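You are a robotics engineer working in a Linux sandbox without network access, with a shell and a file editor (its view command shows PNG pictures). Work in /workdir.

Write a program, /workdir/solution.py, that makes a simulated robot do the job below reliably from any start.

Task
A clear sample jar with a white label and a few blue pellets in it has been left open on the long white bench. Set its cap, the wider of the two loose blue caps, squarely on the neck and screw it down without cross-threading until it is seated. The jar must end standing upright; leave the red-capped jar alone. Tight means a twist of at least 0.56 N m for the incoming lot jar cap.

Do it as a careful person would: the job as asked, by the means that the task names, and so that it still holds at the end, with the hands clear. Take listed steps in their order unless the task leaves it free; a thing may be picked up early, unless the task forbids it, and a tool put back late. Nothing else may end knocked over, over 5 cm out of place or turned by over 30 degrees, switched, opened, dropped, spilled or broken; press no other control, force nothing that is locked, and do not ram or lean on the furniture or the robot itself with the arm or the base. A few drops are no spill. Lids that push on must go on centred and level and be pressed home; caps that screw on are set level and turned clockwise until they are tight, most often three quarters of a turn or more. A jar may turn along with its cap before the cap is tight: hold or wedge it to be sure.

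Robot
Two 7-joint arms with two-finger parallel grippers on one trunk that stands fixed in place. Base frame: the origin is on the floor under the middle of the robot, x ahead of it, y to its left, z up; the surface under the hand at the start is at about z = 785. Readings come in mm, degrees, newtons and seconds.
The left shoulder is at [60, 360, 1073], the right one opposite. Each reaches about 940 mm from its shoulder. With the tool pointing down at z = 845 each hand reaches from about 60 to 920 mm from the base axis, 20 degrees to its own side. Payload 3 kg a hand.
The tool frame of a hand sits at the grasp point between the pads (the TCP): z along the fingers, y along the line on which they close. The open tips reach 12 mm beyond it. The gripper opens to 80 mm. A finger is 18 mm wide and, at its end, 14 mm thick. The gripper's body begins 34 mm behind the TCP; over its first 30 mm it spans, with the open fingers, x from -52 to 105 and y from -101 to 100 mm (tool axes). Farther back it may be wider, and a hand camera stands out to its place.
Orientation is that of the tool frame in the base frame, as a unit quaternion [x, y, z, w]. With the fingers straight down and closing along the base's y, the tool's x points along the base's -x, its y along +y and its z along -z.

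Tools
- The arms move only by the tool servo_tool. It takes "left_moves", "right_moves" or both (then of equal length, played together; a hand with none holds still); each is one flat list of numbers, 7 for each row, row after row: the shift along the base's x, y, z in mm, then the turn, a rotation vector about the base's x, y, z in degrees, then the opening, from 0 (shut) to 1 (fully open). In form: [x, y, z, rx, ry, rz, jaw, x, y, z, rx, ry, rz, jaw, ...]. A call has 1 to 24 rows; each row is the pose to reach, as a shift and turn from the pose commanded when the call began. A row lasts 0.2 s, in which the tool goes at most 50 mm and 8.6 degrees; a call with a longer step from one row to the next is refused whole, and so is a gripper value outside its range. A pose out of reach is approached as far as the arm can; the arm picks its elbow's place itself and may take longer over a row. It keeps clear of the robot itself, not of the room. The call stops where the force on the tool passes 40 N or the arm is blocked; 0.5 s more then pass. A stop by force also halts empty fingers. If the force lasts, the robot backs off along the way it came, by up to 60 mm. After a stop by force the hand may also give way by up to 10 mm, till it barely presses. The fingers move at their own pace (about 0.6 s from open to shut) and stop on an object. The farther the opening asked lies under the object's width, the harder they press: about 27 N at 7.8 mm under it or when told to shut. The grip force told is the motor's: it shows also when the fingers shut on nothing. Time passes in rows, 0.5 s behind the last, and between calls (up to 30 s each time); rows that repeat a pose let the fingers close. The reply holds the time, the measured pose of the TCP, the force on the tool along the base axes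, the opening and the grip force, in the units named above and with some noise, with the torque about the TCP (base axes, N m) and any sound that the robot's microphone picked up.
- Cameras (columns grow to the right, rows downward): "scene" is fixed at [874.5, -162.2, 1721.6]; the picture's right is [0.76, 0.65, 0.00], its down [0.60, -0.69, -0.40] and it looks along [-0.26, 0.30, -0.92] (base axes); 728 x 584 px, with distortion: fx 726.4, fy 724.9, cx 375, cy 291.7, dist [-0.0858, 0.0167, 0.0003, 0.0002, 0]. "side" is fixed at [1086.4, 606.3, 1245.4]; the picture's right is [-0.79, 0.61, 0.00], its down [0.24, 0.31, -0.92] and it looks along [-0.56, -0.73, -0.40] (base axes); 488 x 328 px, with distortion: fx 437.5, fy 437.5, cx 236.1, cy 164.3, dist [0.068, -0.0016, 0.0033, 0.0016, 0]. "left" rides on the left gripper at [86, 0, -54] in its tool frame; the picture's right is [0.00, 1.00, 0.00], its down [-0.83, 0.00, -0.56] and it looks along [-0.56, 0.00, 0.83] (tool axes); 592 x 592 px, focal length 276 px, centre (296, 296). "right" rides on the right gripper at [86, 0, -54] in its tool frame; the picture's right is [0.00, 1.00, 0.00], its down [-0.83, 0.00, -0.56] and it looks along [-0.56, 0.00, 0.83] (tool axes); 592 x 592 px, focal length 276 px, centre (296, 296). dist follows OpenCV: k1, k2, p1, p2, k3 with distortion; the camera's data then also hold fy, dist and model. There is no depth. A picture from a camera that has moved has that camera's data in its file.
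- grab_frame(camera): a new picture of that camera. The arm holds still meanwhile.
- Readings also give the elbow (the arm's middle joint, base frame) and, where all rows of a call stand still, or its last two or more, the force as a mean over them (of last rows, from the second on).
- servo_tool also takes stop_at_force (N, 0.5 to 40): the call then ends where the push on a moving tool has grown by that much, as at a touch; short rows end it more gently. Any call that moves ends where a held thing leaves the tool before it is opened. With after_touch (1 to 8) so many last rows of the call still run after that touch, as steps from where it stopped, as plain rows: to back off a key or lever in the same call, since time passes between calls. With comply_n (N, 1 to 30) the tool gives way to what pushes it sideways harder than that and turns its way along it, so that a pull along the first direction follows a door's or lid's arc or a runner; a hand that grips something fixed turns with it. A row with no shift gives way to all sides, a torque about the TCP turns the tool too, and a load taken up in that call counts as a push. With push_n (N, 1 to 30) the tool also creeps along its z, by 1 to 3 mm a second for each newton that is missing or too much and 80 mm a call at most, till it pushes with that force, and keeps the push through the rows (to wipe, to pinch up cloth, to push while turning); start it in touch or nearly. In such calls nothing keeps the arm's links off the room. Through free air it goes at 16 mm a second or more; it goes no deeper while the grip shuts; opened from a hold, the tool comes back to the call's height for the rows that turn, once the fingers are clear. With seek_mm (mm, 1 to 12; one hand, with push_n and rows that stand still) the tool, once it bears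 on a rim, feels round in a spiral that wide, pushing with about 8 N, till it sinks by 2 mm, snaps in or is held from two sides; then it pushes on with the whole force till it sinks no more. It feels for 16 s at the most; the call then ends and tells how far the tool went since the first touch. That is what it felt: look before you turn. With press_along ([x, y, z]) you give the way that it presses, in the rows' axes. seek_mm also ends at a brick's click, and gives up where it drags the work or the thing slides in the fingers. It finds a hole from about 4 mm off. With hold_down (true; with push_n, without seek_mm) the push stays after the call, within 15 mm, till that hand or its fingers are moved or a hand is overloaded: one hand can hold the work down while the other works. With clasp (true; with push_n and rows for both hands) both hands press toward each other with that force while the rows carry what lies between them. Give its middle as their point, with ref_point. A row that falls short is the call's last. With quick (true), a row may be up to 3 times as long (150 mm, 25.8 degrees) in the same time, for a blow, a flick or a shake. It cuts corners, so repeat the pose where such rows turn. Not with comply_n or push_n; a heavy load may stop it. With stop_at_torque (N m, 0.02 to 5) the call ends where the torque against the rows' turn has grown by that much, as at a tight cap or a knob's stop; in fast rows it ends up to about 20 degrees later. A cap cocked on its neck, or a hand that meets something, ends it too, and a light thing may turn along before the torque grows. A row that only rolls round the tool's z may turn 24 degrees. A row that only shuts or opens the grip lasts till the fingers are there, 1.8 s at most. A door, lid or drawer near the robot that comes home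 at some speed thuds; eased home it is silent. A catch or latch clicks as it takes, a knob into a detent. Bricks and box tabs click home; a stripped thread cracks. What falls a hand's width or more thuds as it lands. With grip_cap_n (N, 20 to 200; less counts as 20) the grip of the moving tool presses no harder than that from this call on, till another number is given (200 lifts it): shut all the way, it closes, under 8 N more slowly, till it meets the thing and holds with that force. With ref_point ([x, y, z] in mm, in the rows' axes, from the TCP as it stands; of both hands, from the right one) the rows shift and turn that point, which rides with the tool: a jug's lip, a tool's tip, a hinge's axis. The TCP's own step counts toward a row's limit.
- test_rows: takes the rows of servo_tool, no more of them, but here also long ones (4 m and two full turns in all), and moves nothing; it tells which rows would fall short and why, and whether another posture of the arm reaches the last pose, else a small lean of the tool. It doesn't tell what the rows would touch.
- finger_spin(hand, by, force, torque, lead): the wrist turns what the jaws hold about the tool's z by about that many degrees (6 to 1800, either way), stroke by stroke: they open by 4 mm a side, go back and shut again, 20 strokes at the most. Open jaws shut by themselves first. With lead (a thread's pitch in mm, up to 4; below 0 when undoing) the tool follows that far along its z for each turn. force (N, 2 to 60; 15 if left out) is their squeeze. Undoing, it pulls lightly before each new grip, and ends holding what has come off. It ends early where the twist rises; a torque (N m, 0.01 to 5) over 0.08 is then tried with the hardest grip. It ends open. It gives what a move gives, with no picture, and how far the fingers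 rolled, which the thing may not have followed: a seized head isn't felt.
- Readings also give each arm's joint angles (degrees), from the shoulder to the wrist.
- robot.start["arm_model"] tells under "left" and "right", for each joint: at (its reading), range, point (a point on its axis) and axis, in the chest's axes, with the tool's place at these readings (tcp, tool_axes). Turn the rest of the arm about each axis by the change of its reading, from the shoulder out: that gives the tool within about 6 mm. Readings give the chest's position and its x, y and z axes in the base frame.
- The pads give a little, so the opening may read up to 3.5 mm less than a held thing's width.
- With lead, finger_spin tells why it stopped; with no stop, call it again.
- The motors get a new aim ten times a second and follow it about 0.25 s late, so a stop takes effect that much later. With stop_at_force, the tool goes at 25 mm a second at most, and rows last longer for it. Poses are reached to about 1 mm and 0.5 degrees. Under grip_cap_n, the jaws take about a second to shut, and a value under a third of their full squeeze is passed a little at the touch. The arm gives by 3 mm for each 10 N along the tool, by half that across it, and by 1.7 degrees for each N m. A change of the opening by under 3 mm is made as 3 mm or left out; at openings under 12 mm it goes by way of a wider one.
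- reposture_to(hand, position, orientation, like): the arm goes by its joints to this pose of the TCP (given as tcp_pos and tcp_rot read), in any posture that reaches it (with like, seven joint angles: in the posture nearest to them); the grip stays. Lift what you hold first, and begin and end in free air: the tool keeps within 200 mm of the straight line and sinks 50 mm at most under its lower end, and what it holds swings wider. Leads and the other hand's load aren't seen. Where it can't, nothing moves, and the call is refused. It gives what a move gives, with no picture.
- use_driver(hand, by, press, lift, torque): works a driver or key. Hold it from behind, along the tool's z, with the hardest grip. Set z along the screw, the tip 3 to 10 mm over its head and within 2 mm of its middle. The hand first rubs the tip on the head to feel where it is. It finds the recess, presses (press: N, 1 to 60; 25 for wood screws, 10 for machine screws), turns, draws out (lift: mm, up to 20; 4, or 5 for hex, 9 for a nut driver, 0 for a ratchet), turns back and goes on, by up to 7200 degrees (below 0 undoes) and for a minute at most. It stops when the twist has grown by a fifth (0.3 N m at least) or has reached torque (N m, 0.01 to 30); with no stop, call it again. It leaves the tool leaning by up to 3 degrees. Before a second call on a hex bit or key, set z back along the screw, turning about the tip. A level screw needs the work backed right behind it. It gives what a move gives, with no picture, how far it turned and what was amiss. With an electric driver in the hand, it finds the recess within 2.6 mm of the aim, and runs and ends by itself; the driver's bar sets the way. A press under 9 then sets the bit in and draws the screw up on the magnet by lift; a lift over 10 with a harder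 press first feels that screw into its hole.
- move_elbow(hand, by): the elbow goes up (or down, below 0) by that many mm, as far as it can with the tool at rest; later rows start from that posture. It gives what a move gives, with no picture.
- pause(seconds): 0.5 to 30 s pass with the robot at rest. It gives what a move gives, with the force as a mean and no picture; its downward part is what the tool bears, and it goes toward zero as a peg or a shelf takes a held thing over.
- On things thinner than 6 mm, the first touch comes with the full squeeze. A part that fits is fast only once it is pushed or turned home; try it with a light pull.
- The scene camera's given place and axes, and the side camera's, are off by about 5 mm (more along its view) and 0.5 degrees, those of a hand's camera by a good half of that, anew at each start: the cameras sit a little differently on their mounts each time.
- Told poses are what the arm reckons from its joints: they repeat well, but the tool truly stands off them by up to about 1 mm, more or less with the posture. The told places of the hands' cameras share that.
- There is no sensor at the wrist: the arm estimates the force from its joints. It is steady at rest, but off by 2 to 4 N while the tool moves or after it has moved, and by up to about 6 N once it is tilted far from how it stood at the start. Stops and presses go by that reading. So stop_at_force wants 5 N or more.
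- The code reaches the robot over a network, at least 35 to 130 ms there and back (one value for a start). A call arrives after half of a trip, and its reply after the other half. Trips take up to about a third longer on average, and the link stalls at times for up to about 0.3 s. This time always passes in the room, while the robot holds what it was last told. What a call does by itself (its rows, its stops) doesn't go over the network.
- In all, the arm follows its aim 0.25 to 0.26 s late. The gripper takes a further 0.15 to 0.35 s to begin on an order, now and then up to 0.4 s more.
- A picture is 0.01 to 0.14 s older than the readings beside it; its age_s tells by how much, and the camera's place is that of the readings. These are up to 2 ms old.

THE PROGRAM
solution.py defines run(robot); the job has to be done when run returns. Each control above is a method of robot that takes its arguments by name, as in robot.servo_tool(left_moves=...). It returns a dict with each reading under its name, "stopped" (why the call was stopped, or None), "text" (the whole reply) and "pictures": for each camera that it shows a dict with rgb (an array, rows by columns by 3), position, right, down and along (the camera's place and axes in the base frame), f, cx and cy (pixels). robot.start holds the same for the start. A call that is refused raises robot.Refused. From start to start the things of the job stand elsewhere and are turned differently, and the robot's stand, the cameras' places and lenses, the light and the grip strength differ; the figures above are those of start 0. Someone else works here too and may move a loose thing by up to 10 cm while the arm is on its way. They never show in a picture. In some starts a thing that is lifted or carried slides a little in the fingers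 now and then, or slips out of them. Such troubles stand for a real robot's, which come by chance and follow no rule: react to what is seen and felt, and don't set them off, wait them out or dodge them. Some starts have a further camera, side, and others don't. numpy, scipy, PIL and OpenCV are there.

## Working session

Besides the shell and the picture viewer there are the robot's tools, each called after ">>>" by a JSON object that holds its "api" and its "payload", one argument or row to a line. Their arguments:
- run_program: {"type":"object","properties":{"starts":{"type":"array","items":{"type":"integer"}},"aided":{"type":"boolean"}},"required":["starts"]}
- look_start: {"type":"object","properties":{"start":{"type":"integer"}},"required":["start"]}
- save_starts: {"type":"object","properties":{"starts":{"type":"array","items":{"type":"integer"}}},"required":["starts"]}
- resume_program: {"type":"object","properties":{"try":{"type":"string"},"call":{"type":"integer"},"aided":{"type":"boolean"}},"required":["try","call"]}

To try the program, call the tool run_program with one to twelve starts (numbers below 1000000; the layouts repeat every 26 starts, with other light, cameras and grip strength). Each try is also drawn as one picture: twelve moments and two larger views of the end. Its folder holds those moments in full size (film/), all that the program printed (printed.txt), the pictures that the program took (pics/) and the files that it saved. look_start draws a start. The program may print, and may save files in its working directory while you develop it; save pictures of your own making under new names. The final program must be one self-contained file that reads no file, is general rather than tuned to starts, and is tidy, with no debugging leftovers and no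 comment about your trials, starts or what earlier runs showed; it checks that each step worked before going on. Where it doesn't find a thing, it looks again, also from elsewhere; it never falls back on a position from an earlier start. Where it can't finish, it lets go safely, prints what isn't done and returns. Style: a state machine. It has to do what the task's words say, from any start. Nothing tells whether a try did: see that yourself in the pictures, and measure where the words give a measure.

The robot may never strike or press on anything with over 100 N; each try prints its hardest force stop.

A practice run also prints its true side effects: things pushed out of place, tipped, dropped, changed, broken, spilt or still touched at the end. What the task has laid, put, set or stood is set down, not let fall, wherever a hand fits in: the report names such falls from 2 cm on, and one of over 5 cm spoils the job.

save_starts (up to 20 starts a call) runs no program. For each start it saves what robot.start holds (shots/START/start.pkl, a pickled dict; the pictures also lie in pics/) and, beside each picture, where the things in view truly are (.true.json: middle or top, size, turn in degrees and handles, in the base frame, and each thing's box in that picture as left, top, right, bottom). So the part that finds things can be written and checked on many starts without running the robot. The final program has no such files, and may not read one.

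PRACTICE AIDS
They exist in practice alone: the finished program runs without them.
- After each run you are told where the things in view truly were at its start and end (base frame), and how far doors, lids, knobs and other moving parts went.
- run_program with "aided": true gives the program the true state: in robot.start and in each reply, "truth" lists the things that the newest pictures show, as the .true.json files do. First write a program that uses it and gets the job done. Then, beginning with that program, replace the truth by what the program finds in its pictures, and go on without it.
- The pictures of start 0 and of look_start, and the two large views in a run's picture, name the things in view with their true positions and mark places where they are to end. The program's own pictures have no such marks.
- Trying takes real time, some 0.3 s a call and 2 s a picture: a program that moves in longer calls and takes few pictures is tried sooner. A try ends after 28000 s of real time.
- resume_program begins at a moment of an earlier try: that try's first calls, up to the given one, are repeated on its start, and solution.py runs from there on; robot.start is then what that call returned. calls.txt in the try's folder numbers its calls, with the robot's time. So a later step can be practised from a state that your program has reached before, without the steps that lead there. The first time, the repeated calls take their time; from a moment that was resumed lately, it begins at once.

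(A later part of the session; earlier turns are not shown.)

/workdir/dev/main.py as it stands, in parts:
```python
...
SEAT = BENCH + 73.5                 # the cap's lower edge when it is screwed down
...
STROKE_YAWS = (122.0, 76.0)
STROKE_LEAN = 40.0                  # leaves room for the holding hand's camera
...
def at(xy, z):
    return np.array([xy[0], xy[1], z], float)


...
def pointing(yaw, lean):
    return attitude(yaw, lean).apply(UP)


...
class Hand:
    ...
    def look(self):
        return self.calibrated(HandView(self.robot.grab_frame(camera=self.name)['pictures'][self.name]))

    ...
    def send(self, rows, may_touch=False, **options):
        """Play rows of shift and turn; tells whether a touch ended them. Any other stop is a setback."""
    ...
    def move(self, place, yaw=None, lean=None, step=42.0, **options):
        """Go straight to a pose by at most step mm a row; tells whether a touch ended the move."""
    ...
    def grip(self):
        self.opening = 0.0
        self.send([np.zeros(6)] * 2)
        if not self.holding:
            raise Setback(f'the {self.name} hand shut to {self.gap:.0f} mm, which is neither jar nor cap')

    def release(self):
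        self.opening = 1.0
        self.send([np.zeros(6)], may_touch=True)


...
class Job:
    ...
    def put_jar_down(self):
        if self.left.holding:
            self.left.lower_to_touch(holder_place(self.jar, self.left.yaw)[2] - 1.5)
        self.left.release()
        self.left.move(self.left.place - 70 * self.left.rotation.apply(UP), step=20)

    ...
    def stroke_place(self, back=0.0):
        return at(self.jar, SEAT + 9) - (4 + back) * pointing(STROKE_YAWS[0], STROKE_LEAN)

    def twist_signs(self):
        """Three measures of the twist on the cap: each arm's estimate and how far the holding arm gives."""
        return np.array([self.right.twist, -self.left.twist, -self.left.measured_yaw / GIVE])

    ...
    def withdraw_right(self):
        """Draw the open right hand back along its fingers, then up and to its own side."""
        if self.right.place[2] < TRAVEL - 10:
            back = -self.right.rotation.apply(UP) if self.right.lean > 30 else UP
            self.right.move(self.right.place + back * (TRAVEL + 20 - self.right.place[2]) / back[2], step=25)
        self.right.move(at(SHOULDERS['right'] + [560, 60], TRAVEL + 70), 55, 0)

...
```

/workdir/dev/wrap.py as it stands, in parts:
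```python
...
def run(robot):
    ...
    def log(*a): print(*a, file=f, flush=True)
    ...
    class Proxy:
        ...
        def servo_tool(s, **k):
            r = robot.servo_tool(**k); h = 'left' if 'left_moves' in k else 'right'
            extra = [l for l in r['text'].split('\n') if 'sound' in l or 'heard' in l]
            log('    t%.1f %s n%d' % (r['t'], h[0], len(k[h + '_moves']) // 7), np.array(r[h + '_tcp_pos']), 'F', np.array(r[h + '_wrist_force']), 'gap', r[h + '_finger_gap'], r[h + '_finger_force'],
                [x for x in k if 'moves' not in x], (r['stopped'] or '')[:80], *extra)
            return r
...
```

View /workdir/runs/018_start0/film.png

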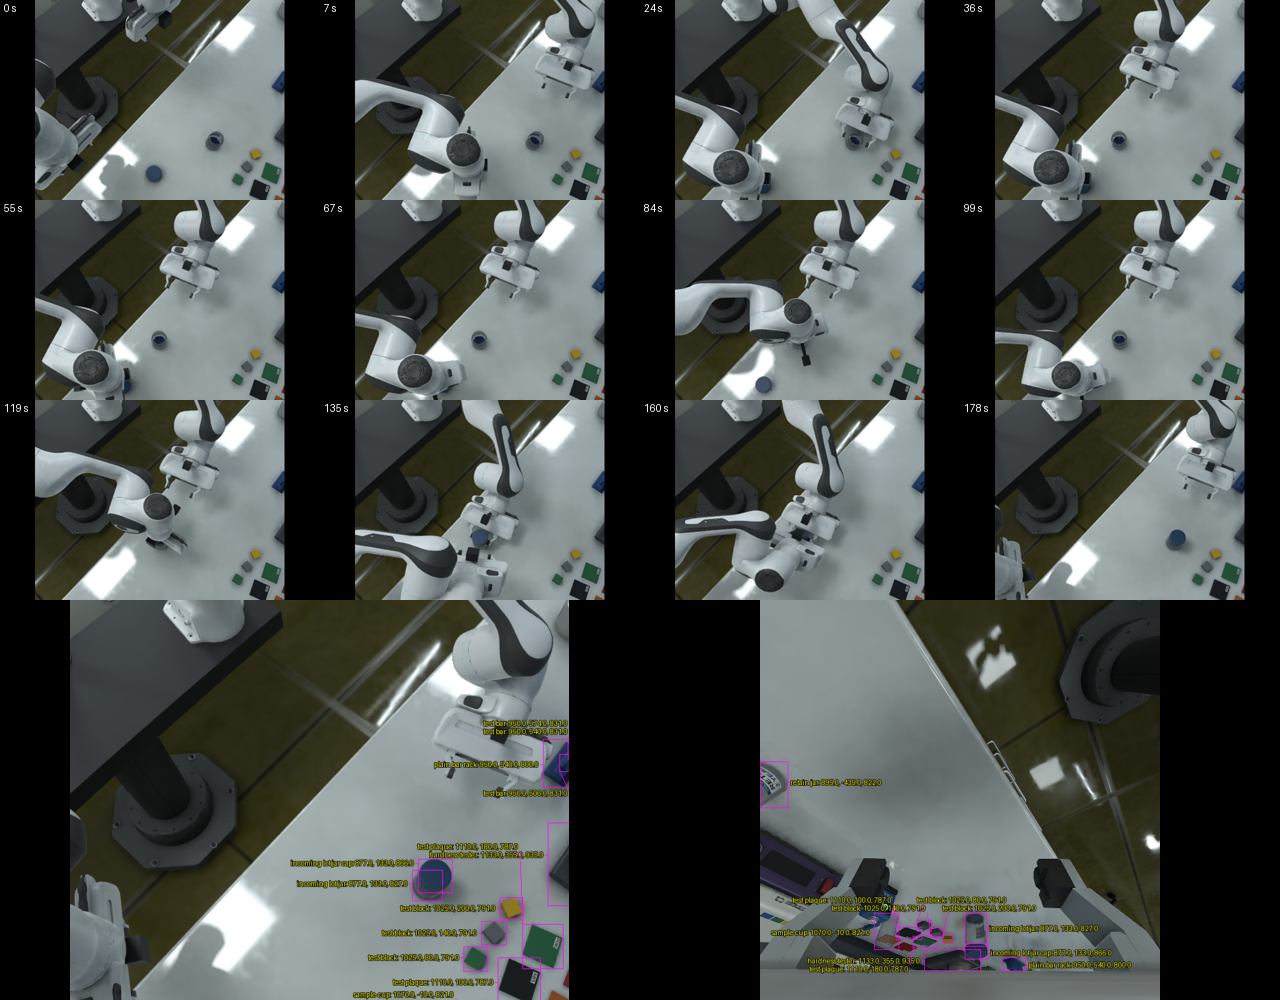

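>>> {"api": "run_program", "payload": {
  "starts": [1,2,3,5,6,7,8,9,10,11,12,13],
  "aided": true
}}

```text
start 1: the program ran to its end; ended at 134 s after 117 calls; force stops 0; side effects: none; picture: runs/019_start1/film.png
truly, at the start (base frame, mm): incoming lot jar middle [902.0, 94.0, 827.0], turned -41.0 degrees
truly, at the end (base frame, mm): incoming lot jar middle [903.0, 93.0, 827.0], turned -48.0 degrees; incoming lot jar cap middle [903.0, 93.0, 866.0], turned 12.0 degrees; test block middle [1075.0, 200.0, 791.0], turned 60.0 degrees; test block middle [1075.0, 140.0, 791.0], turned 78.0 degrees; test block middle [1075.0, 80.0, 791.0], turned 96.0 degrees; hardness tester knob middle [1150.0, 370.0, 966.0], slid to -0.0 (shut 0.0, open 28.0); test plaque middle [1160.0, 180.0, 787.0], turned -75.0 degrees; retain jar cap middle [945.0, -435.0, 856.0], turned -90.0 degrees; gauge top drawer middle [857.0, -30.0, 666.0], slid to 0.0 (shut 0.0, open 410.0); retain jar middle [945.0, -435.0, 822.0], turned -90.0 degrees; test plaque middle [1160.0, 100.0, 787.0], turned -75.0 degrees; sample cup middle [1120.0, -10.0, 821.0], turned -90.0 degrees; gloss meter button middle [1030.0, -120.0, 859.0], slid to -0.0 (shut 0.0, open 4.0); gloss meter middle [1030.0, -120.0, 820.0], turned -90.0 degrees
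truly, parts that move: hardness tester knob slides from 0 (shut) to 28 (open) mm: -0 at the start, -0 to -0 on the way, -0 at the end; gauge top drawer slides from 0 (shut) to 410 (open) mm: 0 at the start, 0 to 0 on the way, 0 at the end; gloss meter button slides from 0 (shut) to 4 (open) mm: -0 at the start, -0 to -0 on the way, -0 at the end; colour meter power switch turns from 0 (shut) to 24 (open) degrees: -0 at the start, -0 to -0 on the way, -0 at the end; colour meter start button slides from 0 (shut) to 4 (open) mm: -0 at the start, -0 to -0 on the way, -0 at the end; colour meter calibrate button slides from 0 (shut) to 4 (open) mm: -0 at the start, -0 to -0 on the way, -0 at the end
Done: the cap is tight and the jar stands upright in its place.

start 2: the program ran to its end; ended at 122 s after 101 calls; force stops 0; side effects: none; picture: runs/019_start2/film.png
truly, at the start (base frame, mm): incoming lot jar middle [785.0, 131.0, 827.0], turned -176.0 degrees; incoming lot jar cap middle [780.0, -100.0, 792.0], turned -90.0 degrees; retain jar cap middle [895.0, -435.0, 856.0], turned -90.0 degrees; gloss meter button middle [980.0, -120.0, 859.0], slid to -0.0 (shut 0.0, open 4.0)
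truly, at the end (base frame, mm): incoming lot jar middle [785.0, 130.0, 827.0], turned 180.0 degrees; incoming lot jar cap middle [785.0, 130.0, 866.0], turned -2.0 degrees; test block middle [1025.0, 200.0, 791.0], turned 60.0 degrees; retain jar cap middle [895.0, -435.0, 856.0], turned -90.0 degrees; plain bar rack middle [950.0, 540.0, 800.0], turned -90.0 degrees; test block middle [1025.0, 140.0, 791.0], turned 78.0 degrees; retain jar middle [895.0, -435.0, 822.0], turned -90.0 degrees; test block middle [1025.0, 80.0, 791.0], turned 96.0 degrees; hardness tester middle [1133.0, 355.0, 935.0], turned -90.0 degrees; test plaque middle [1110.0, 180.0, 787.0], turned -75.0 degrees; moulded cap middle [930.0, -500.0, 794.0], turned -90.0 degrees; gloss meter button middle [980.0, -120.0, 859.0], slid to -0.0 (shut 0.0, open 4.0); colour meter power switch middle [1005.0, -233.0, 829.0], turned to -0.0 degrees (shut 0.0, open 24.0); gauge top drawer middle [807.0, -30.0, 666.0], slid to 0.0 (shut 0.0, open 410.0); colour meter start button middle [1006.0, -376.0, 830.0], slid to -0.0 (shut 0.0, open 4.0); gloss meter middle [980.0, -120.0, 820.0], turned -90.0 degrees
truly, parts that move: gloss meter button slides from 0 (shut) to 4 (open) mm: -0 at the start, -0 to -0 on the way, -0 at the end; hardness tester power switch turns from 0 (shut) to 24 (open) degrees: -0 at the start, -0 to -0 on the way, -0 at the end; hardness tester knob slides from 0 (shut) to 28 (open) mm: -0 at the start, -0 to -0 on the way, -0 at the end; gauge top drawer slides from 0 (shut) to 410 (open) mm: 0 at the start, 0 to 0 on the way, 0 at the end; specimen drawer slides from 0 (shut) to 410 (open) mm: 0 at the start, 0 to 0 on the way, 0 at the end; thickness gauge power switch turns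 from 0 (shut) to 24 (open) degrees: -0 at the start, -0 to -0 on the way, -0 at the end; colour meter power switch turns from 0 (shut) to 24 (open) degrees: -0 at the start, -0 to -0 on the way, -0 at the end; colour meter start button slides from 0 (shut) to 4 (open) mm: -0 at the start, -0 to -0 on the way, -0 at the end
Done: the cap is tight and the jar stands upright in its place.

start 3: the program ran to its end; ended at 125 s after 102 calls; force stops 0; side effects: none; picture: runs/019_start3/film.png
truly, at the start (base frame, mm): incoming lot jar middle [747.0, 135.0, 827.0], turned -47.0 degrees; incoming lot jar cap middle [730.0, -100.0, 792.0], turned -90.0 degrees; retain jar cap middle [845.0, -435.0, 856.0], turned -90.0 degrees
truly, at the end (base frame, mm): incoming lot jar middle [747.0, 138.0, 827.0], turned -59.0 degrees; incoming lot jar cap middle [747.0, 138.0, 866.0], turned -7.0 degrees; retain jar cap middle [845.0, -435.0, 856.0], turned -90.0 degrees; test bar middle [900.0, 506.0, 831.0], turned -90.0 degrees; retain jar middle [845.0, -435.0, 822.0], turned -90.0 degrees; test bar middle [900.0, 540.0, 831.0], turned -90.0 degrees; test block middle [975.0, 200.0, 791.0], turned 60.0 degrees; plain bar rack middle [900.0, 540.0, 800.0], turned -90.0 degrees; test block middle [975.0, 140.0, 791.0], turned 78.0 degrees; test block middle [975.0, 80.0, 791.0], turned 96.0 degrees; colour meter power switch middle [955.0, -233.0, 829.0], turned to -0.0 degrees (shut 0.0, open 24.0); colour meter start button middle [956.0, -376.0, 830.0], slid to -0.0 (shut 0.0, open 4.0); gloss meter button middle [930.0, -120.0, 859.0], slid to -0.0 (shut 0.0, open 4.0); moulded cap middle [880.0, -500.0, 794.0], turned -90.0 degrees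; hardness tester middle [1083.0, 355.0, 935.0], turned -90.0 degrees; gloss meter middle [930.0, -120.0, 820.0], turned -90.0 degrees
truly, parts that move: hardness tester knob slides from 0 (shut) to 28 (open) mm: -0 at the start, -0 to -0 on the way, -0 at the end; thickness gauge power switch turns from 0 (shut) to 24 (open) degrees: -0 at the start, -0 to -0 on the way, -0 at the end; gauge top drawer slides from 0 (shut) to 410 (open) mm: 0 at the start, 0 to 0 on the way, 0 at the end; specimen drawer slides from 0 (shut) to 410 (open) mm: 0 at the start, 0 to 0 on the way, 0 at the end; gloss meter button slides from 0 (shut) to 4 (open) mm: -0 at the start, -0 to -0 on the way, -0 at the end; colour meter power switch turns from 0 (shut) to 24 (open) degrees: -0 at the start, -0 to -0 on the way, -0 at the end; colour meter start button slides from 0 (shut) to 4 (open) mm: -0 at the start, -0 to -0 on the way, -0 at the end; colour meter calibrate button slides from 0 (shut) to 4 (open) mm: -0 at the start, -0 to -0 on the way, -0 at the end
Done: the cap is tight and the jar stands upright in its place.

start 5: the program ran to its end; ended at 134 s after 107 calls; force stops 0; side effects: none; picture: runs/019_start5/film.png
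truly, at the start (base frame, mm): incoming lot jar middle [828.0, 88.0, 827.0], turned -137.0 degrees; incoming lot jar cap middle [780.0, -100.0, 792.0], turned -90.0 degrees; retain jar cap middle [895.0, -435.0, 856.0], turned -90.0 degrees
truly, at the end (base frame, mm): incoming lot jar middle [828.0, 88.0, 827.0], turned -150.0 degrees; incoming lot jar cap middle [828.0, 88.0, 866.0], turned -12.0 degrees; test block middle [1025.0, 200.0, 791.0], turned 60.0 degrees; test block middle [1025.0, 140.0, 791.0], turned 78.0 degrees; test bar middle [950.0, 506.0, 831.0], turned -90.0 degrees; test block middle [1025.0, 80.0, 791.0], turned 96.0 degrees; retain jar cap middle [895.0, -435.0, 856.0], turned -90.0 degrees; test bar middle [950.0, 540.0, 831.0], turned -90.0 degrees; plain bar rack middle [950.0, 540.0, 800.0], turned -90.0 degrees; retain jar middle [895.0, -435.0, 822.0], turned -90.0 degrees; test plaque middle [1110.0, 180.0, 787.0], turned -75.0 degrees; test bar middle [950.0, 574.0, 831.0], turned -90.0 degrees; hardness tester middle [1133.0, 355.0, 935.0], turned -90.0 degrees; test plaque middle [1110.0, 100.0, 787.0], turned -75.0 degrees; gauge top drawer middle [807.0, -30.0, 666.0], slid to 0.0 (shut 0.0, open 410.0); sample cup middle [1070.0, -10.0, 821.0], turned -90.0 degrees
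truly, parts that move: hardness tester power switch turns from 0 (shut) to 24 (open) degrees: -0 at the start, -0 to -0 on the way, -0 at the end; hardness tester knob slides from 0 (shut) to 28 (open) mm: -0 at the start, -0 to -0 on the way, -0 at the end; gauge top drawer slides from 0 (shut) to 410 (open) mm: 0 at the start, 0 to 0 on the way, 0 at the end; gloss meter button slides from 0 (shut) to 4 (open) mm: -0 at the start, -0 to -0 on the way, -0 at the end; colour meter power switch turns from 0 (shut) to 24 (open) degrees: -0 at the start, -0 to -0 on the way, -0 at the end; colour meter start button slides from 0 (shut) to 4 (open) mm: -0 at the start, -0 to -0 on the way, -0 at the end; colour meter calibrate button slides from 0 (shut) to 4 (open) mm: -0 at the start, -0 to -0 on the way, -0 at the end
Done: the cap is tight and the jar stands upright in its place.

start 6: the program ran to its end; ended at 139 s after 108 calls; force stops 0; side effects: none; picture: runs/019_start6/film.png
truly, at the start (base frame, mm): incoming lot jar middle [875.0, 131.0, 827.0], turned 117.0 degrees; incoming lot jar cap middle [780.0, -100.0, 792.0], turned -90.0 degrees
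truly, at the end (base frame, mm): incoming lot jar middle [874.0, 132.0, 827.0], turned 111.0 degrees; incoming lot jar cap middle [874.0, 132.0, 866.0], turned -7.0 degrees; test block middle [1025.0, 200.0, 791.0], turned 60.0 degrees; test block middle [1025.0, 140.0, 791.0], turned 78.0 degrees; plain bar rack middle [950.0, 540.0, 800.0], turned -90.0 degrees; hardness tester middle [1133.0, 355.0, 935.0], turned -90.0 degrees; test block middle [1025.0, 80.0, 791.0], turned 96.0 degrees; retain jar cap middle [895.0, -435.0, 856.0], turned -90.0 degrees; test plaque middle [1110.0, 180.0, 787.0], turned -75.0 degrees; retain jar middle [895.0, -435.0, 822.0], turned -90.0 degrees; test plaque middle [1110.0, 100.0, 787.0], turned -75.0 degrees; sample cup middle [1070.0, -10.0, 821.0], turned -90.0 degrees; test plaque middle [1200.0, 180.0, 787.0], turned -80.0 degrees; moulded cap middle [930.0, -500.0, 794.0], turned -90.0 degrees; gauge top drawer middle [807.0, -30.0, 666.0], slid to 0.0 (shut 0.0, open 410.0); colour meter power switch middle [1005.0, -233.0, 829.0], turned to -0.0 degrees (shut 0.0, open 24.0)
truly, parts that move: hardness tester knob slides from 0 (shut) to 28 (open) mm: -0 at the start, -0 to -0 on the way, -0 at the end; thickness gauge power switch turns from 0 (shut) to 24 (open) degrees: -0 at the start, -0 to -0 on the way, -0 at the end; gauge plunger slides from 0 (shut) to 40 (open) mm: 39.9 at the start, 39.9 to 39.9 on the way, 39.9 at the end; gauge top drawer slides from 0 (shut) to 410 (open) mm: 0 at the start, 0 to 0 on the way, 0 at the end; specimen drawer slides from 0 (shut) to 410 (open) mm: 0 at the start, 0 to 0 on the way, 0 at the end; gloss meter button slides from 0 (shut) to 4 (open) mm: -0 at the start, -0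 to -0 on the way, -0 at the end; colour meter power switch turns from 0 (shut) to 24 (open) degrees: -0 at the start, -0 to -0 on the way, -0 at the end; colour meter start button slides from 0 (shut) to 4 (open) mm: -0 at the start, -0 to -0 on the way, -0 at the end
Done: the cap is tight and the jar stands upright in its place.

start 7: the program ran to its end; ended at 133 s after 102 calls; force stops 0; side effects: none; picture: runs/019_start7/film.png
truly, at the start (base frame, mm): incoming lot jar middle [804.0, 25.0, 827.0], turned 60.0 degrees; incoming lot jar cap middle [780.0, -150.0, 792.0], turned -90.0 degrees; retain jar cap middle [895.0, -485.0, 856.0], turned -90.0 degrees; retain jar middle [895.0, -485.0, 822.0], turned -90.0 degrees; gloss meter button middle [980.0, -170.0, 859.0], slid to -0.0 (shut 0.0, open 4.0); hardness tester power switch middle [1080.0, 259.0, 974.0], turned to -0.0 degrees (shut 0.0, open 24.0)
truly, at the end (base frame, mm): incoming lot jar middle [804.0, 24.0, 827.0], turned 55.0 degrees; incoming lot jar cap middle [804.0, 24.0, 866.0], turned -6.0 degrees; test block middle [1025.0, 150.0, 791.0], turned 60.0 degrees; test block middle [1025.0, 90.0, 791.0], turned 78.0 degrees; test bar middle [950.0, 456.0, 831.0], turned -90.0 degrees; test block middle [1025.0, 30.0, 791.0], turned 96.0 degrees; retain jar cap middle [895.0, -485.0, 856.0], turned -90.0 degrees; test bar middle [950.0, 490.0, 831.0], turned -90.0 degrees; plain bar rack middle [950.0, 490.0, 800.0], turned -90.0 degrees; retain jar middle [895.0, -485.0, 822.0], turned -90.0 degrees; gauge top drawer middle [807.0, -80.0, 666.0], slid to 0.0 (shut 0.0, open 410.0); test plaque middle [1110.0, 130.0, 787.0], turned -75.0 degrees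; hardness tester middle [1133.0, 305.0, 935.0], turned -90.0 degrees; test plaque middle [1110.0, 50.0, 787.0], turned -75.0 degrees; gloss meter button middle [980.0, -170.0, 859.0], slid to -0.0 (shut 0.0, open 4.0); sample cup middle [1070.0, -60.0, 821.0], turned -90.0 degrees
truly, parts that move: gloss meter button slides from 0 (shut) to 4 (open) mm: -0 at the start, -0 to -0 on the way, -0 at the end; hardness tester power switch turns from 0 (shut) to 24 (open) degrees: -0 at the start, -0 to -0 on the way, -0 at the end; hardness tester knob slides from 0 (shut) to 28 (open) mm: -0 at the start, -0 to -0 on the way, -0 at the end; gauge top drawer slides from 0 (shut) to 410 (open) mm: 0 at the start, 0 to 0 on the way, 0 at the end; colour meter power switch turns from 0 (shut) to 24 (open) degrees: -0 at the start, -0 to -0 on the way, -0 at the end; colour meter start button slides from 0 (shut) to 4 (open) mm: -0 at the start, -0 to -0 on the way, -0 at the end; colour meter calibrate button slides from 0 (shut) to 4 (open) mm: -0 at the start, -0 to -0 on the way, -0 at the end
Done: the cap is tight and the jar stands upright in its place.

start 8: the program ran to its end; ended at 118 s after 100 calls; force stops 0; side effects: none; picture: runs/019_start8/film.png
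truly, at the start (base frame, mm): incoming lot jar middle [781.0, 4.0, 827.0], turned -122.0 degrees; incoming lot jar cap middle [730.0, -150.0, 792.0], turned -90.0 degrees; retain jar cap middle [845.0, -485.0, 856.0], turned -90.0 degrees; gloss meter button middle [930.0, -170.0, 859.0], slid to -0.0 (shut 0.0, open 4.0); retain jar middle [845.0, -485.0, 822.0], turned -90.0 degrees; gloss meter middle [930.0, -170.0, 820.0], turned -90.0 degrees; colour meter power switch middle [955.0, -283.0, 829.0], turned to -0.0 degrees (shut 0.0, open 24.0); test bar middle [900.0, 456.0, 831.0], turned -90.0 degrees; hardness tester power switch middle [1030.0, 259.0, 974.0], turned to -0.0 degrees (shut 0.0, open 24.0)
truly, at the end (base frame, mm): incoming lot jar middle [782.0, 5.0, 827.0], turned -126.0 degrees; incoming lot jar cap middle [782.0, 5.0, 866.0], turned 3.0 degrees; test block middle [975.0, 150.0, 791.0], turned 60.0 degrees; test block middle [975.0, 90.0, 791.0], turned 78.0 degrees; test block middle [975.0, 30.0, 791.0], turned 96.0 degrees; retain jar cap middle [845.0, -485.0, 856.0], turned -90.0 degrees; retain jar middle [845.0, -485.0, 822.0], turned -90.0 degrees; test plaque middle [1060.0, 130.0, 787.0], turned -75.0 degrees; gloss meter button middle [930.0, -170.0, 859.0], slid to -0.0 (shut 0.0, open 4.0); test plaque middle [1060.0, 50.0, 787.0], turned -75.0 degrees; colour meter power switch middle [955.0, -283.0, 829.0], turned to -0.0 degrees (shut 0.0, open 24.0); gloss meter middle [930.0, -170.0, 820.0], turned -90.0 degrees; hardness tester middle [1083.0, 305.0, 935.0], turned -90.0 degrees; plain bar rack middle [900.0, 490.0, 800.0], turned -90.0 degrees; sample cup middle [1020.0, -60.0, 821.0], turned -90.0 degrees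; colour meter start button middle [956.0, -426.0, 830.0], slid to -0.0 (shut 0.0, open 4.0)
truly, parts that move: gloss meter button slides from 0 (shut) to 4 (open) mm: -0 at the start, -0 to -0 on the way, -0 at the end; colour meter power switch turns from 0 (shut) to 24 (open) degrees: -0 at the start, -0 to -0 on the way, -0 at the end; hardness tester power switch turns from 0 (shut) to 24 (open) degrees: -0 at the start, -0 to -0 on the way, -0 at the end; hardness tester knob slides from 0 (shut) to 28 (open) mm: -0 at the start, -0 to -0 on the way, -0 at the end; gauge top drawer slides from 0 (shut) to 410 (open) mm: 0 at the start, 0 to 0 on the way, 0 at the end; colour meter start button slides from 0 (shut) to 4 (open) mm: -0 at the start, -0 to -0 on the way, -0 at the end; colour meter calibrate button slides from 0 (shut) to 4 (open) mm: -0 at the start, -0 to -0 on the way, -0 at the end
Done: the cap is tight and the jar stands upright in its place.

start 9: the program ran to its end; ended at 125 s after 101 calls; force stops 0; side effects: none; picture: runs/019_start9/film.png
truly, at the start (base frame, mm): incoming lot jar middle [841.0, 126.0, 827.0], turned 89.0 degrees; incoming lot jar cap middle [780.0, -100.0, 792.0], turned -90.0 degrees; retain jar cap middle [895.0, -435.0, 856.0], turned -90.0 degrees; gloss meter button middle [980.0, -120.0, 859.0], slid to -0.0 (shut 0.0, open 4.0); retain jar middle [895.0, -435.0, 822.0], turned -90.0 degrees; gloss meter middle [980.0, -120.0, 820.0], turned -90.0 degrees; colour meter power switch middle [1005.0, -233.0, 829.0], turned to -0.0 degrees (shut 0.0, open 24.0)
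truly, at the end (base frame, mm): incoming lot jar middle [842.0, 126.0, 827.0], turned 83.0 degrees; incoming lot jar cap middle [842.0, 126.0, 866.0], turned -1.0 degrees; test bar middle [950.0, 506.0, 831.0], turned -90.0 degrees; test block middle [1025.0, 200.0, 791.0], turned 60.0 degrees; test bar middle [950.0, 540.0, 831.0], turned -90.0 degrees; test block middle [1025.0, 140.0, 791.0], turned 78.0 degrees; plain bar rack middle [950.0, 540.0, 800.0], turned -90.0 degrees; test bar middle [950.0, 574.0, 831.0], turned -90.0 degrees; retain jar cap middle [895.0, -435.0, 856.0], turned -90.0 degrees; test block middle [1025.0, 80.0, 791.0], turned 96.0 degrees; hardness tester middle [1133.0, 355.0, 935.0], turned -90.0 degrees; retain jar middle [895.0, -435.0, 822.0], turned -90.0 degrees; test plaque middle [1110.0, 180.0, 787.0], turned -75.0 degrees; test plaque middle [1110.0, 100.0, 787.0], turned -75.0 degrees; gauge top drawer middle [807.0, -30.0, 666.0], slid to 0.0 (shut 0.0, open 410.0); moulded cap middle [930.0, -500.0, 794.0], turned -90.0 degrees
truly, parts that move: gloss meter button slides from 0 (shut) to 4 (open) mm: -0 at the start, -0 to -0 on the way, -0 at the end; colour meter power switch turns from 0 (shut) to 24 (open) degrees: -0 at the start, -0 to -0 on the way, -0 at the end; hardness tester knob slides from 0 (shut) to 28 (open) mm: -0 at the start, -0 to -0 on the way, -0 at the end; gauge top drawer slides from 0 (shut) to 410 (open) mm: 0 at the start, 0 to 0 on the way, 0 at the end; colour meter start button slides from 0 (shut) to 4 (open) mm: -0 at the start, -0 to -0 on the way, -0 at the end; colour meter calibrate button slides from 0 (shut) to 4 (open) mm: -0 at the start, -0 to -0 on the way, -0 at the end
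Done: the cap is tight and the jar stands upright in its place.

start 10: the program ran to its end; ended at 128 s after 101 calls; force stops 0; side effects: none; picture: runs/019_start10/film.png
truly, at the start (base frame, mm): incoming lot jar middle [851.0, 21.0, 827.0], turned -94.0 degrees; incoming lot jar cap middle [780.0, -150.0, 792.0], turned -90.0 degrees
truly, at the end (base frame, mm): incoming lot jar middle [852.0, 21.0, 827.0], turned -100.0 degrees; incoming lot jar cap middle [852.0, 21.0, 866.0], turned -3.0 degrees; test block middle [1025.0, 150.0, 791.0], turned 60.0 degrees; test block middle [1025.0, 90.0, 791.0], turned 78.0 degrees; hardness tester power switch middle [1080.0, 259.0, 974.0], turned to -0.0 degrees (shut 0.0, open 24.0); test block middle [1025.0, 30.0, 791.0], turned 96.0 degrees; test bar middle [950.0, 456.0, 831.0], turned -90.0 degrees; hardness tester knob middle [1100.0, 320.0, 966.0], slid to -0.0 (shut 0.0, open 28.0); test plaque middle [1110.0, 130.0, 787.0], turned -75.0 degrees; test bar middle [950.0, 490.0, 831.0], turned -90.0 degrees; hardness tester middle [1133.0, 305.0, 935.0], turned -90.0 degrees; plain bar rack middle [950.0, 490.0, 800.0], turned -90.0 degrees; retain jar cap middle [895.0, -485.0, 856.0], turned -90.0 degrees; test plaque middle [1110.0, 50.0, 787.0], turned -75.0 degrees; gauge top drawer middle [807.0, -80.0, 666.0], slid to 0.0 (shut 0.0, open 410.0); sample cup middle [1070.0, -60.0, 821.0], turned -90.0 degrees
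truly, parts that move: hardness tester power switch turns from 0 (shut) to 24 (open) degrees: -0 at the start, -0 to -0 on the way, -0 at the end; hardness tester knob slides from 0 (shut) to 28 (open) mm: -0 at the start, -0 to -0 on the way, -0 at the end; gauge top drawer slides from 0 (shut) to 410 (open) mm: 0 at the start, 0 to 0 on the way, 0 at the end; gloss meter button slides from 0 (shut) to 4 (open) mm: -0 at the start, -0 to -0 on the way, -0 at the end; colour meter power switch turns from 0 (shut) to 24 (open) degrees: -0 at the start, -0 to -0 on the way, -0 at the end; colour meter start button slides from 0 (shut) to 4 (open) mm: -0 at the start, -0 to -0 on the way, -0 at the end; colour meter calibrate button slides from 0 (shut) to 4 (open) mm: -0 at the start, -0 to -0 on the way, -0 at the end
Done: the cap is tight and the jar stands upright in its place.

start 11: the program ran to its end; ended at 109 s after 85 calls; force stops 0; side effects: none; picture: runs/019_start11/film.png
truly, at the start (base frame, mm): incoming lot jar middle [722.0, 7.0, 827.0], turned 35.0 degrees; incoming lot jar cap middle [730.0, -100.0, 792.0], turned -90.0 degrees; retain jar cap middle [845.0, -435.0, 856.0], turned -90.0 degrees; retain jar middle [845.0, -435.0, 822.0], turned -90.0 degrees; gloss meter button middle [930.0, -120.0, 859.0], slid to -0.0 (shut 0.0, open 4.0); colour meter power switch middle [955.0, -233.0, 829.0], turned to -0.0 degrees (shut 0.0, open 24.0)
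truly, at the end (base frame, mm): incoming lot jar middle [722.0, 8.0, 827.0], turned 29.0 degrees; incoming lot jar cap middle [722.0, 8.0, 866.0], turned -4.0 degrees; retain jar cap middle [845.0, -435.0, 856.0], turned -90.0 degrees; retain jar middle [845.0, -435.0, 822.0], turned -90.0 degrees; test block middle [975.0, 200.0, 791.0], turned 60.0 degrees; test block middle [975.0, 140.0, 791.0], turned 78.0 degrees; test block middle [975.0, 80.0, 791.0], turned 96.0 degrees; gauge top drawer middle [757.0, -30.0, 666.0], slid to 0.0 (shut 0.0, open 410.0); colour meter power switch middle [955.0, -233.0, 829.0], turned to -0.0 degrees (shut 0.0, open 24.0); colour meter start button middle [956.0, -376.0, 830.0], slid to -0.0 (shut 0.0, open 4.0); gloss meter button middle [930.0, -120.0, 859.0], slid to -0.0 (shut 0.0, open 4.0); moulded cap middle [880.0, -500.0, 794.0], turned -90.0 degrees; gloss meter middle [930.0, -120.0, 820.0], turned -90.0 degrees; sample cup middle [1020.0, -10.0, 821.0], turned -90.0 degrees; colour meter calibrate button middle [1000.0, -405.0, 899.0], slid to -0.0 (shut 0.0, open 4.0); test plaque middle [1060.0, 180.0, 787.0], turned -75.0 degrees
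truly, parts that move: gloss meter button slides from 0 (shut) to 4 (open) mm: -0 at the start, -0 to -0 on the way, -0 at the end; colour meter power switch turns from 0 (shut) to 24 (open) degrees: -0 at the start, -0 to -0 on the way, -0 at the end; gauge top drawer slides from 0 (shut) to 410 (open) mm: 0 at the start, 0 to 0 on the way, 0 at the end; hardness tester power switch turns from 0 (shut) to 24 (open) degrees: -0 at the start, -0 to -0 on the way, -0 at the end; hardness tester knob slides from 0 (shut) to 28 (open) mm: -0 at the start, -0 to -0 on the way, -0 at the end; colour meter start button slides from 0 (shut) to 4 (open) mm: -0 at the start, -0 to -0 on the way, -0 at the end; gauge third drawer slides from 0 (shut) to 410 (open) mm: 0 at the start, 0 to 0 on the way, 0 at the end; colour meter calibrate button slides from 0 (shut) to 4 (open) mm: -0 at the start, -0 to -0 on the way, -0 at the end
Done: the cap is tight and the jar stands upright in its place.

start 12: the program ran to its end; ended at 132 s after 106 calls; force stops 0; side effects: none; picture: runs/019_start12/film.png
truly, at the start (base frame, mm): incoming lot jar middle [876.0, 61.0, 827.0], turned -30.0 degrees; incoming lot jar cap middle [780.0, -150.0, 792.0], turned -90.0 degrees
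truly, at the end (base frame, mm): incoming lot jar middle [879.0, 58.0, 827.0], turned -45.0 degrees; incoming lot jar cap middle [879.0, 58.0, 866.0], turned 8.0 degrees; test block middle [1025.0, 150.0, 791.0], turned 60.0 degrees; hardness tester power switch middle [1080.0, 259.0, 974.0], turned to -0.0 degrees (shut 0.0, open 24.0); test block middle [1025.0, 90.0, 791.0], turned 78.0 degrees; test bar middle [950.0, 456.0, 831.0], turned -90.0 degrees; test block middle [1025.0, 30.0, 791.0], turned 96.0 degrees; hardness tester knob middle [1100.0, 320.0, 966.0], slid to -0.0 (shut 0.0, open 28.0); test bar middle [950.0, 490.0, 831.0], turned -90.0 degrees; plain bar rack middle [950.0, 490.0, 800.0], turned -90.0 degrees; retain jar cap middle [895.0, -485.0, 856.0], turned -90.0 degrees; test plaque middle [1110.0, 130.0, 787.0], turned -75.0 degrees; test bar middle [950.0, 524.0, 831.0], turned -90.0 degrees; hardness tester middle [1133.0, 305.0, 935.0], turned -90.0 degrees; retain jar middle [895.0, -485.0, 822.0], turned -90.0 degrees; test plaque middle [1110.0, 50.0, 787.0], turned -75.0 degrees
truly, parts that move: hardness tester power switch turns from 0 (shut) to 24 (open) degrees: -0 at the start, -0 to -0 on the way, -0 at the end; hardness tester knob slides from 0 (shut) to 28 (open) mm: -0 at the start, -0 to -0 on the way, -0 at the end; gauge top drawer slides from 0 (shut) to 410 (open) mm: 0 at the start, 0 to 0 on the way, 0 at the end; gloss meter button slides from 0 (shut) to 4 (open) mm: -0 at the start, -0 to -0 on the way, -0 at the end; colour meter power switch turns from 0 (shut) to 24 (open) degrees: -0 at the start, -0 to -0 on the way, -0 at the end; gauge third drawer slides from 0 (shut) to 410 (open) mm: 0 at the start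, 0 to 0 on the way, 0 at the end; colour meter start button slides from 0 (shut) to 4 (open) mm: -0 at the start, -0 to -0 on the way, -0 at the end
Done: the cap is tight and the jar stands upright in its place.

start 13: the program ran to its end; ended at 130 s after 101 calls; force stops 0; side effects: none; picture: runs/019_start13/film.png
truly, at the start (base frame, mm): incoming lot jar middle [772.0, 127.0, 827.0], turned 123.0 degrees; incoming lot jar cap middle [780.0, -50.0, 792.0], turned -90.0 degrees; retain jar cap middle [895.0, -385.0, 856.0], turned -90.0 degrees; retain jar middle [895.0, -385.0, 822.0], turned -90.0 degrees
truly, at the end (base frame, mm): incoming lot jar middle [772.0, 128.0, 827.0], turned 119.0 degrees; incoming lot jar cap middle [772.0, 128.0, 866.0], turned 2.0 degrees; retain jar cap middle [895.0, -385.0, 856.0], turned -90.0 degrees; test block middle [1025.0, 250.0, 791.0], turned 60.0 degrees; retain jar middle [895.0, -385.0, 822.0], turned -90.0 degrees; test block middle [1025.0, 190.0, 791.0], turned 78.0 degrees; test block middle [1025.0, 130.0, 791.0], turned 96.0 degrees; gauge top drawer middle [807.0, 20.0, 666.0], slid to 0.0 (shut 0.0, open 410.0); moulded cap middle [930.0, -450.0, 794.0], turned -90.0 degrees; test plaque middle [1110.0, 230.0, 787.0], turned -75.0 degrees; colour meter start button middle [1006.0, -326.0, 830.0], slid to -0.0 (shut 0.0, open 4.0); hardness tester middle [1133.0, 405.0, 935.0], turned -90.0 degrees; test plaque middle [1110.0, 150.0, 787.0], turned -75.0 degrees; colour meter power switch middle [1005.0, -183.0, 829.0], turned to -0.0 degrees (shut 0.0, open 24.0); sample cup middle [1070.0, 40.0, 821.0], turned -90.0 degrees; colour meter calibrate button middle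 [1050.0, -355.0, 899.0], slid to -0.0 (shut 0.0, open 4.0)
truly, parts that move: hardness tester power switch turns from 0 (shut) to 24 (open) degrees: -0 at the start, -0 to -0 on the way, -0 at the end; gauge top drawer slides from 0 (shut) to 410 (open) mm: 0 at the start, 0 to 0 on the way, 0 at the end; hardness tester knob slides from 0 (shut) to 28 (open) mm: -0 at the start, -0 to -0 on the way, -0 at the end; gloss meter button slides from 0 (shut) to 4 (open) mm: -0 at the start, -0 to -0 on the way, -0 at the end; colour meter power switch turns from 0 (shut) to 24 (open) degrees: -0 at the start, -0 to -0 on the way, -0 at the end; colour meter start button slides from 0 (shut) to 4 (open) mm: -0 at the start, -0 to -0 on the way, -0 at the end; colour meter calibrate button slides from 0 (shut) to 4 (open) mm: -0 at the start, -0 to -0 on the way, -0 at the end; tag printer power switch turns from 0 (shut) to 24 (open) degrees: -0 at the start, -0 to -0 on the way, -0 at the end
Done: the cap is tight and the jar stands upright in its place.
```

```bash
cd /workdir && cat > dev/sum.py <<'E'
import sys,glob,re,numpy as np
for d in sorted(sum((glob.glob(f'runs/{a}*') for a in sys.argv[1:]),[]),key=lambda s:(s[:8],int(s.split('start')[1]))):
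    L=open(d+'/log.txt').read().split('\n')
    state=''; yaws=None; y0=None; tw=[]; base=None; tries=0; grip=0; sounds=[]; bad=[]; fresh=False; lvl=None
    for i,l in enumerate(L):
        if l.startswith('=='):
            state=l[3:]
            if state=='run_down': y0=yaws
        m=re.search(r'JAR \[.*?\] y(-?\d+) t(\d+) CAP \[.*?\] y(-?\d+) t(\d+)',l)
        if m: yaws=(int(m[1]),int(m[3]))
        if state=='set_cap' and 'stop_at_force' in l: tries+=1
        if l.startswith('!!'): bad.append(state+':'+l[11:60])
        if 'sound' in l or 'heard' in l: sounds.append(state+':'+l[-60:])
        if 'cap_level' in l: lvl=l.split()[-1][:5]
        m=re.search(r'twist_signs \[(.*?)\] (\S+)',l)
        if m:
            v=np.array([float(x) for x in m[1].split()])
            if 'ref_point' not in L[i-1]: base=v; tw.append('|')
            else: last=v-base; tw.append('%d'%last.mean())
        m=re.search(r'gap 5\d\.\d (\S+)',l)
        if m and state=='run_down': grip=m[1]
    rel=None if y0 is None else ((y0[1]-yaws[1])-(y0[0]-yaws[0]))%360
    print(d[5:].ljust(14),'grip',grip,'sets',tries,'rel',rel,'lvl',lvl,' '.join(tw),last.astype(int) if tw else '',*bad,*sounds)
E
python dev/sum.py 018 019
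```

```text
018_start0     grip 27.2 sets 1 rel 268 lvl 856.6 | 2 5 0 5 32 58 24 56 73 | 87 93 75 90 90 102 [ 90 118  99] set_cap:'the right hand lost its hold')
018_start4     grip 36.0 sets 1 rel 270 lvl 858.2 | 5 3 15 36 50 77 85 82 91 112 [102 114 121]
019_start1     grip 38.2 sets 2 rel 264 lvl 859.2 | 3 1 5 6 30 60 76 91 101 [ 93 104 106]
019_start2     grip 38.7 sets 1 rel 267 lvl 859.4 | -7 1 3 19 45 71 83 97 107 [128  92 103]
019_start3     grip 36.7 sets 1 rel 266 lvl 855.0 | -4 -2 -5 10 36 59 73 89 93 105 [115  84 118]
019_start5     grip 38.0 sets 1 rel 270 lvl 858.4 | 12 -7 0 10 30 51 70 83 91 | 96 101 [ 95 101 108]
019_start6     grip 30.1 sets 1 rel 270 lvl 856.6 | -1 -1 0 18 33 56 73 77 86 103 | 98 97 [ 86 101 104]
019_start7     grip 40.7 sets 1 rel 271 lvl 859.0 | 0 -4 -1 16 47 61 74 86 91 123 [137 112 122]
019_start8     grip 42.2 sets 1 rel 263 lvl 859.0 | 9 9 24 49 63 83 92 99 [ 85 115  97]
019_start9     grip 23.8 sets 1 rel 265 lvl 857.8 | 6 4 3 22 52 68 85 102 103 [101 110  99]
019_start10    grip 33.8 sets 1 rel 266 lvl 858.2 | 3 13 11 33 50 74 90 94 108 [105 110 110]
019_start11    grip 32.1 sets 1 rel 267 lvl 858.4 | 0 5 22 35 52 70 80 79 99 97 [ 93  95 105]
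019_start12    grip 33.8 sets 1 rel 262 lvl 860.8 | 9 7 15 42 61 77 93 72 54 99 [ 91 105 101]
019_start13    grip 31.9 sets 1 rel 263 lvl 858.0 | 5 10 7 18 33 63 82 90 101 [ 98 105 102]
```

```bash
cd /workdir && python - <<'E'
s=open('dev/wrap.py').read()
a="extra = [l for l in r['text'].split('\\n') if 'sound' in l or 'heard' in l]"
assert a in s
s=s.replace(a,"extra = ['TEXT ' + l[:150] for l in r['text'].split('\\n') if not l.startswith(('t:', 'left_', 'right_', 'chest', 'left joints', 'right joints', 'stopped in row'))]")
open('dev/wrap.py','w').write(s)
s=open('dev/sum.py').read()
s=s.replace("if 'sound' in l or 'heard' in l: sounds.append(state+':'+l[-60:])","if 'TEXT' in l: sounds.append(state+':'+l.split('TEXT')[1][:90])")
open('dev/sum.py','w').write(s)
E
grep -n 'twist_signs' runs/019_start8/log.txt | head -1; sed -n '/== tighten/,$p' runs/019_start8/log.txt | cut -c1-110 | tail -28; tail -22 runs/019_start8/calls.txt
grep -h 'pic0[123] .* CAP \[' runs/019*/log.txt | sed 's/.*CAP//' | tr '\n' ' '
```

```text
102:   > twist_signs [    6.    12. -6196.] 121.9
   > twist_signs [   16.    30. -6195.] 109.8
    t99.6 r n2 [723.2  -4.1 870.3] F [-4.9 -1.2  1.9] gap 54.8 41.8 ['ref_point'] 
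   > twist_signs [   16.    62. -6184.] 104.2
    t100.7 r n2 [722.7  -4.1 870.3] F [-3.7 -2.2  1.4] gap 54.8 41.7 ['ref_point'] 
   > twist_signs [   42.    81. -6154.] 98.6
    t101.7 r n2 [722.5  -3.5 870.3] F [-5.1 -2.   0.6] gap 54.8 41.8 ['ref_point'] 
   > twist_signs [   54.    99. -6140.] 92.9
    t102.6 r n2 [722.   -3.7 870.4] F [-4.3 -2.9  0.5] gap 54.8 41.7 ['ref_point'] 
   > twist_signs [   80.   109. -6116.] 89.6
    t103.5 r n2 [721.5  -3.9 870.2] F [-5.  -1.5 -1.1] gap 54.8 42.8 ['ref_point'] 
   > twist_signs [   86.   120. -6106.] 86.4
    t104.5 r n2 [721.1  -4.  870.1] F [-5.7 -0.7  0.6] gap 54.8 41.4 ['ref_point'] 
   > twist_signs [   91.   127. -6099.] 83.0
    t106.2 r n1 [720.9  -4.2 870.1] F [-1.6 -0.5 -0.7] gap 79.6 0.1 [] 
    t107.6 r n4 [715.  -65.3 944.9] F [-1.4  0.4  0.8] gap 79.6 0.0 [] 
    t109.7 r n7 [ 620.1 -300.2  996.5] F [-1.3 -0.1  0.5] gap 79.6 0.1 [] 
== return_jar
    t110.7 l n2 [721.1   3.2 843.5] F [ 2.6 -1.8 -3.5] gap 54.4 41.1 [] 
    t111.9 l n3 [780.5   8.4 842.9] F [ 1.3 -1.2 -5.8] gap 54.4 42.0 [] 
    t113.6 l n5 [780.8   8.7 836.1] F [ 2.2 -1.5 -2.2] gap 54.4 41.7 ['stop_at_force'] 
    t114.8 l n1 [780.6   8.9 835. ] F [ 1.8 -2.2 -4.3] gap 80.0 0.0 [] 
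    t116.1 l n4 [763.   73.7 852.5] F [ 2.7 -1.6 -4.1] gap 80.0 0.1 [] 
    t117.3 l n3 [735.1 171.7 925.8] F [ 2.6 -0.4 -6. ] gap 80.0 0.1 [] 
  pic19 left JAR [782   5 827] y-126 t0 CAP [782   5 866] y3 t0
   > find_capped_jar [783.6   5.1]
== inspect
  pic20 left JAR [782   5 827] y-126 t0 CAP [782   5 866] y3 t0
   > cap_level 859.05
79 96.7 s servo_tool
80 97.7 s servo_tool
81 98.7 s servo_tool
82 99.6 s servo_tool
83 100.7 s servo_tool
84 101.7 s servo_tool
85 102.6 s servo_tool
86 103.5 s servo_tool
87 104.5 s servo_tool
88 106.2 s servo_tool
89 107.6 s servo_tool
90 109.7 s servo_tool
91 109.8 s test_rows
92 110.7 s servo_tool
93 111.9 s servo_tool
94 113.6 s servo_tool
95 114.8 s servo_tool
96 116.1 s servo_tool
97 116.2 s test_rows
98 117.3 s servo_tool
99 117.3 s grab_frame
100 117.6 s grab_frame
 [ 830 -100  792] y-90 t0  [ 830 -100  792] y-90 t0  [ 780 -150  792] y-90 t0  [ 780 -150  792] y-90 t0  [ 780 -150  792] y-90 t0  [ 730 -100  792] y-90 t0  [ 730 -100  792] y-90 t0  [ 730 -100  792] y-90 t0  [ 780 -150  792] y-90 t0  [ 780 -150  792] y-90 t0  [ 780 -150  792] y-90 t0  [780 -50 792] y-90 t0  [780 -50 792] y-90 t0  [780 -50 792] y-90 t0  [ 780 -100  792] y-90 t0  [ 780 -100  792] y-90 t0  [ 780 -100  792] y-90 t0  [ 730 -100  792] y-90 t0  [ 730 -100  792] y-90 t0  [ 730 -100  792] y-90 t0  [ 780 -100  792] y-90 t0  [ 780 -100  792] y-90 t0  [ 780 -100  792] y-90 t0  [ 780 -100  792] y-90 t0  [ 780 -100  792] y-90 t0  [ 780 -100  792] y-90 t0  [ 780 -150  792] y-90 t0  [ 780 -150  792] y-90 t0  [ 780 -150  792] y-90 t0  [ 730 -150  792] y-90 t0  [ 730 -150  792] y-90 t0  [ 730 -150  792] y-90 t0  [ 780 -100  792] y-90 t0  [ 780 -100  792] y-90 t0  [ 780 -100  792] y-90 t0 
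```

```bash
cd /workdir && cat > dev/exp2.py <<'E'

def HOOK(job, log):
    def go():
        h, l = job.right, job.left
        h.opening = l.opening = 0.0
        job.jar = (h.place + 4 * pointing(h.yaw, h.lean))[:2]
        h.release(); l.look()
        def turns(steps):
            z = job.twist_signs(); h.grip()
            for s in steps:
                turn = np.r_[np.zeros(5), s]
                pivot = at(job.jar, SEAT + 9) - h.place
                h.send([turn, turn], ref_point=[float(v) for v in pivot])
                job.twist_signs(); l.look()
            h.release(); l.look()
        turns([1.5] * 14)
        for k in range(3):
            h.move(job.stroke_place(back=30), STROKE_YAWS[0], STROKE_LEAN)
            h.move(job.stroke_place(), STROKE_YAWS[0], STROKE_LEAN, stop_at_force=12)
            turns([-4] * 11)
        job.withdraw_right(); job.put_jar_down()
    job.run = go
E
cat dev/main.py dev/wrap.py dev/exp2.py > solution.py
```

```text
(no output)
```

>>> {"api": "resume_program", "payload": {
  "try": "019_start8",
  "call": 87,
  "aided": true
}}

```text
start 8: the program ran to its end; ended at 188 s after 123 calls; force stops 0; side effects: none; picture: runs/020_start8/film.png
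truly, at the start (base frame, mm): incoming lot jar middle [781.0, 4.0, 827.0], turned -122.0 degrees; incoming lot jar cap middle [730.0, -150.0, 792.0], turned -90.0 degrees; retain jar cap middle [845.0, -485.0, 856.0], turned -90.0 degrees; gloss meter button middle [930.0, -170.0, 859.0], slid to -0.0 (shut 0.0, open 4.0); retain jar middle [845.0, -485.0, 822.0], turned -90.0 degrees; gloss meter middle [930.0, -170.0, 820.0], turned -90.0 degrees; colour meter power switch middle [955.0, -283.0, 829.0], turned to -0.0 degrees (shut 0.0, open 24.0); test bar middle [900.0, 456.0, 831.0], turned -90.0 degrees; hardness tester power switch middle [1030.0, 259.0, 974.0], turned to -0.0 degrees (shut 0.0, open 24.0)
truly, at the end (base frame, mm): incoming lot jar middle [722.0, -1.0, 827.0], turned -131.0 degrees; incoming lot jar cap middle [722.0, -1.0, 866.0], turned -9.0 degrees; test block middle [975.0, 90.0, 791.0], turned 78.0 degrees; test block middle [975.0, 30.0, 791.0], turned 96.0 degrees; test block middle [975.0, 150.0, 791.0], turned 60.0 degrees; gloss meter button middle [930.0, -170.0, 859.0], slid to -0.0 (shut 0.0, open 4.0); gloss meter middle [930.0, -170.0, 820.0], turned -90.0 degrees; retain jar middle [845.0, -485.0, 822.0], turned -90.0 degrees; sample cup middle [1020.0, -60.0, 821.0], turned -90.0 degrees; test plaque middle [1060.0, 50.0, 787.0], turned -75.0 degrees; test plaque middle [1060.0, 130.0, 787.0], turned -75.0 degrees; colour meter power switch middle [955.0, -283.0, 829.0], turned to -0.0 degrees (shut 0.0, open 24.0); white reference tile middle [1030.0, -170.0, 789.0], turned -90.0 degrees; lab spatula middle [1150.0, -60.0, 791.0], turned -2.0 degrees
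truly, parts that move: gloss meter button slides from 0 (shut) to 4 (open) mm: -0 at the start, -0 to -0 on the way, -0 at the end; colour meter power switch turns from 0 (shut) to 24 (open) degrees: -0 at the start, -0 to -0 on the way, -0 at the end; hardness tester power switch turns from 0 (shut) to 24 (open) degrees: -0 at the start, -0 to -0 on the way, -0 at the end; hardness tester knob slides from 0 (shut) to 28 (open) mm: -0 at the start, -0 to -0 on the way, -0 at the end; gauge top drawer slides from 0 (shut) to 410 (open) mm: 0 at the start, 0 to 0 on the way, 0 at the end; colour meter start button slides from 0 (shut) to 4 (open) mm: -0 at the start, -0 to -0 on the way, -0 at the end; gauge third drawer slides from 0 (shut) to 410 (open) mm: 0 at the start, 0 to 0 on the way, 0 at the end
```

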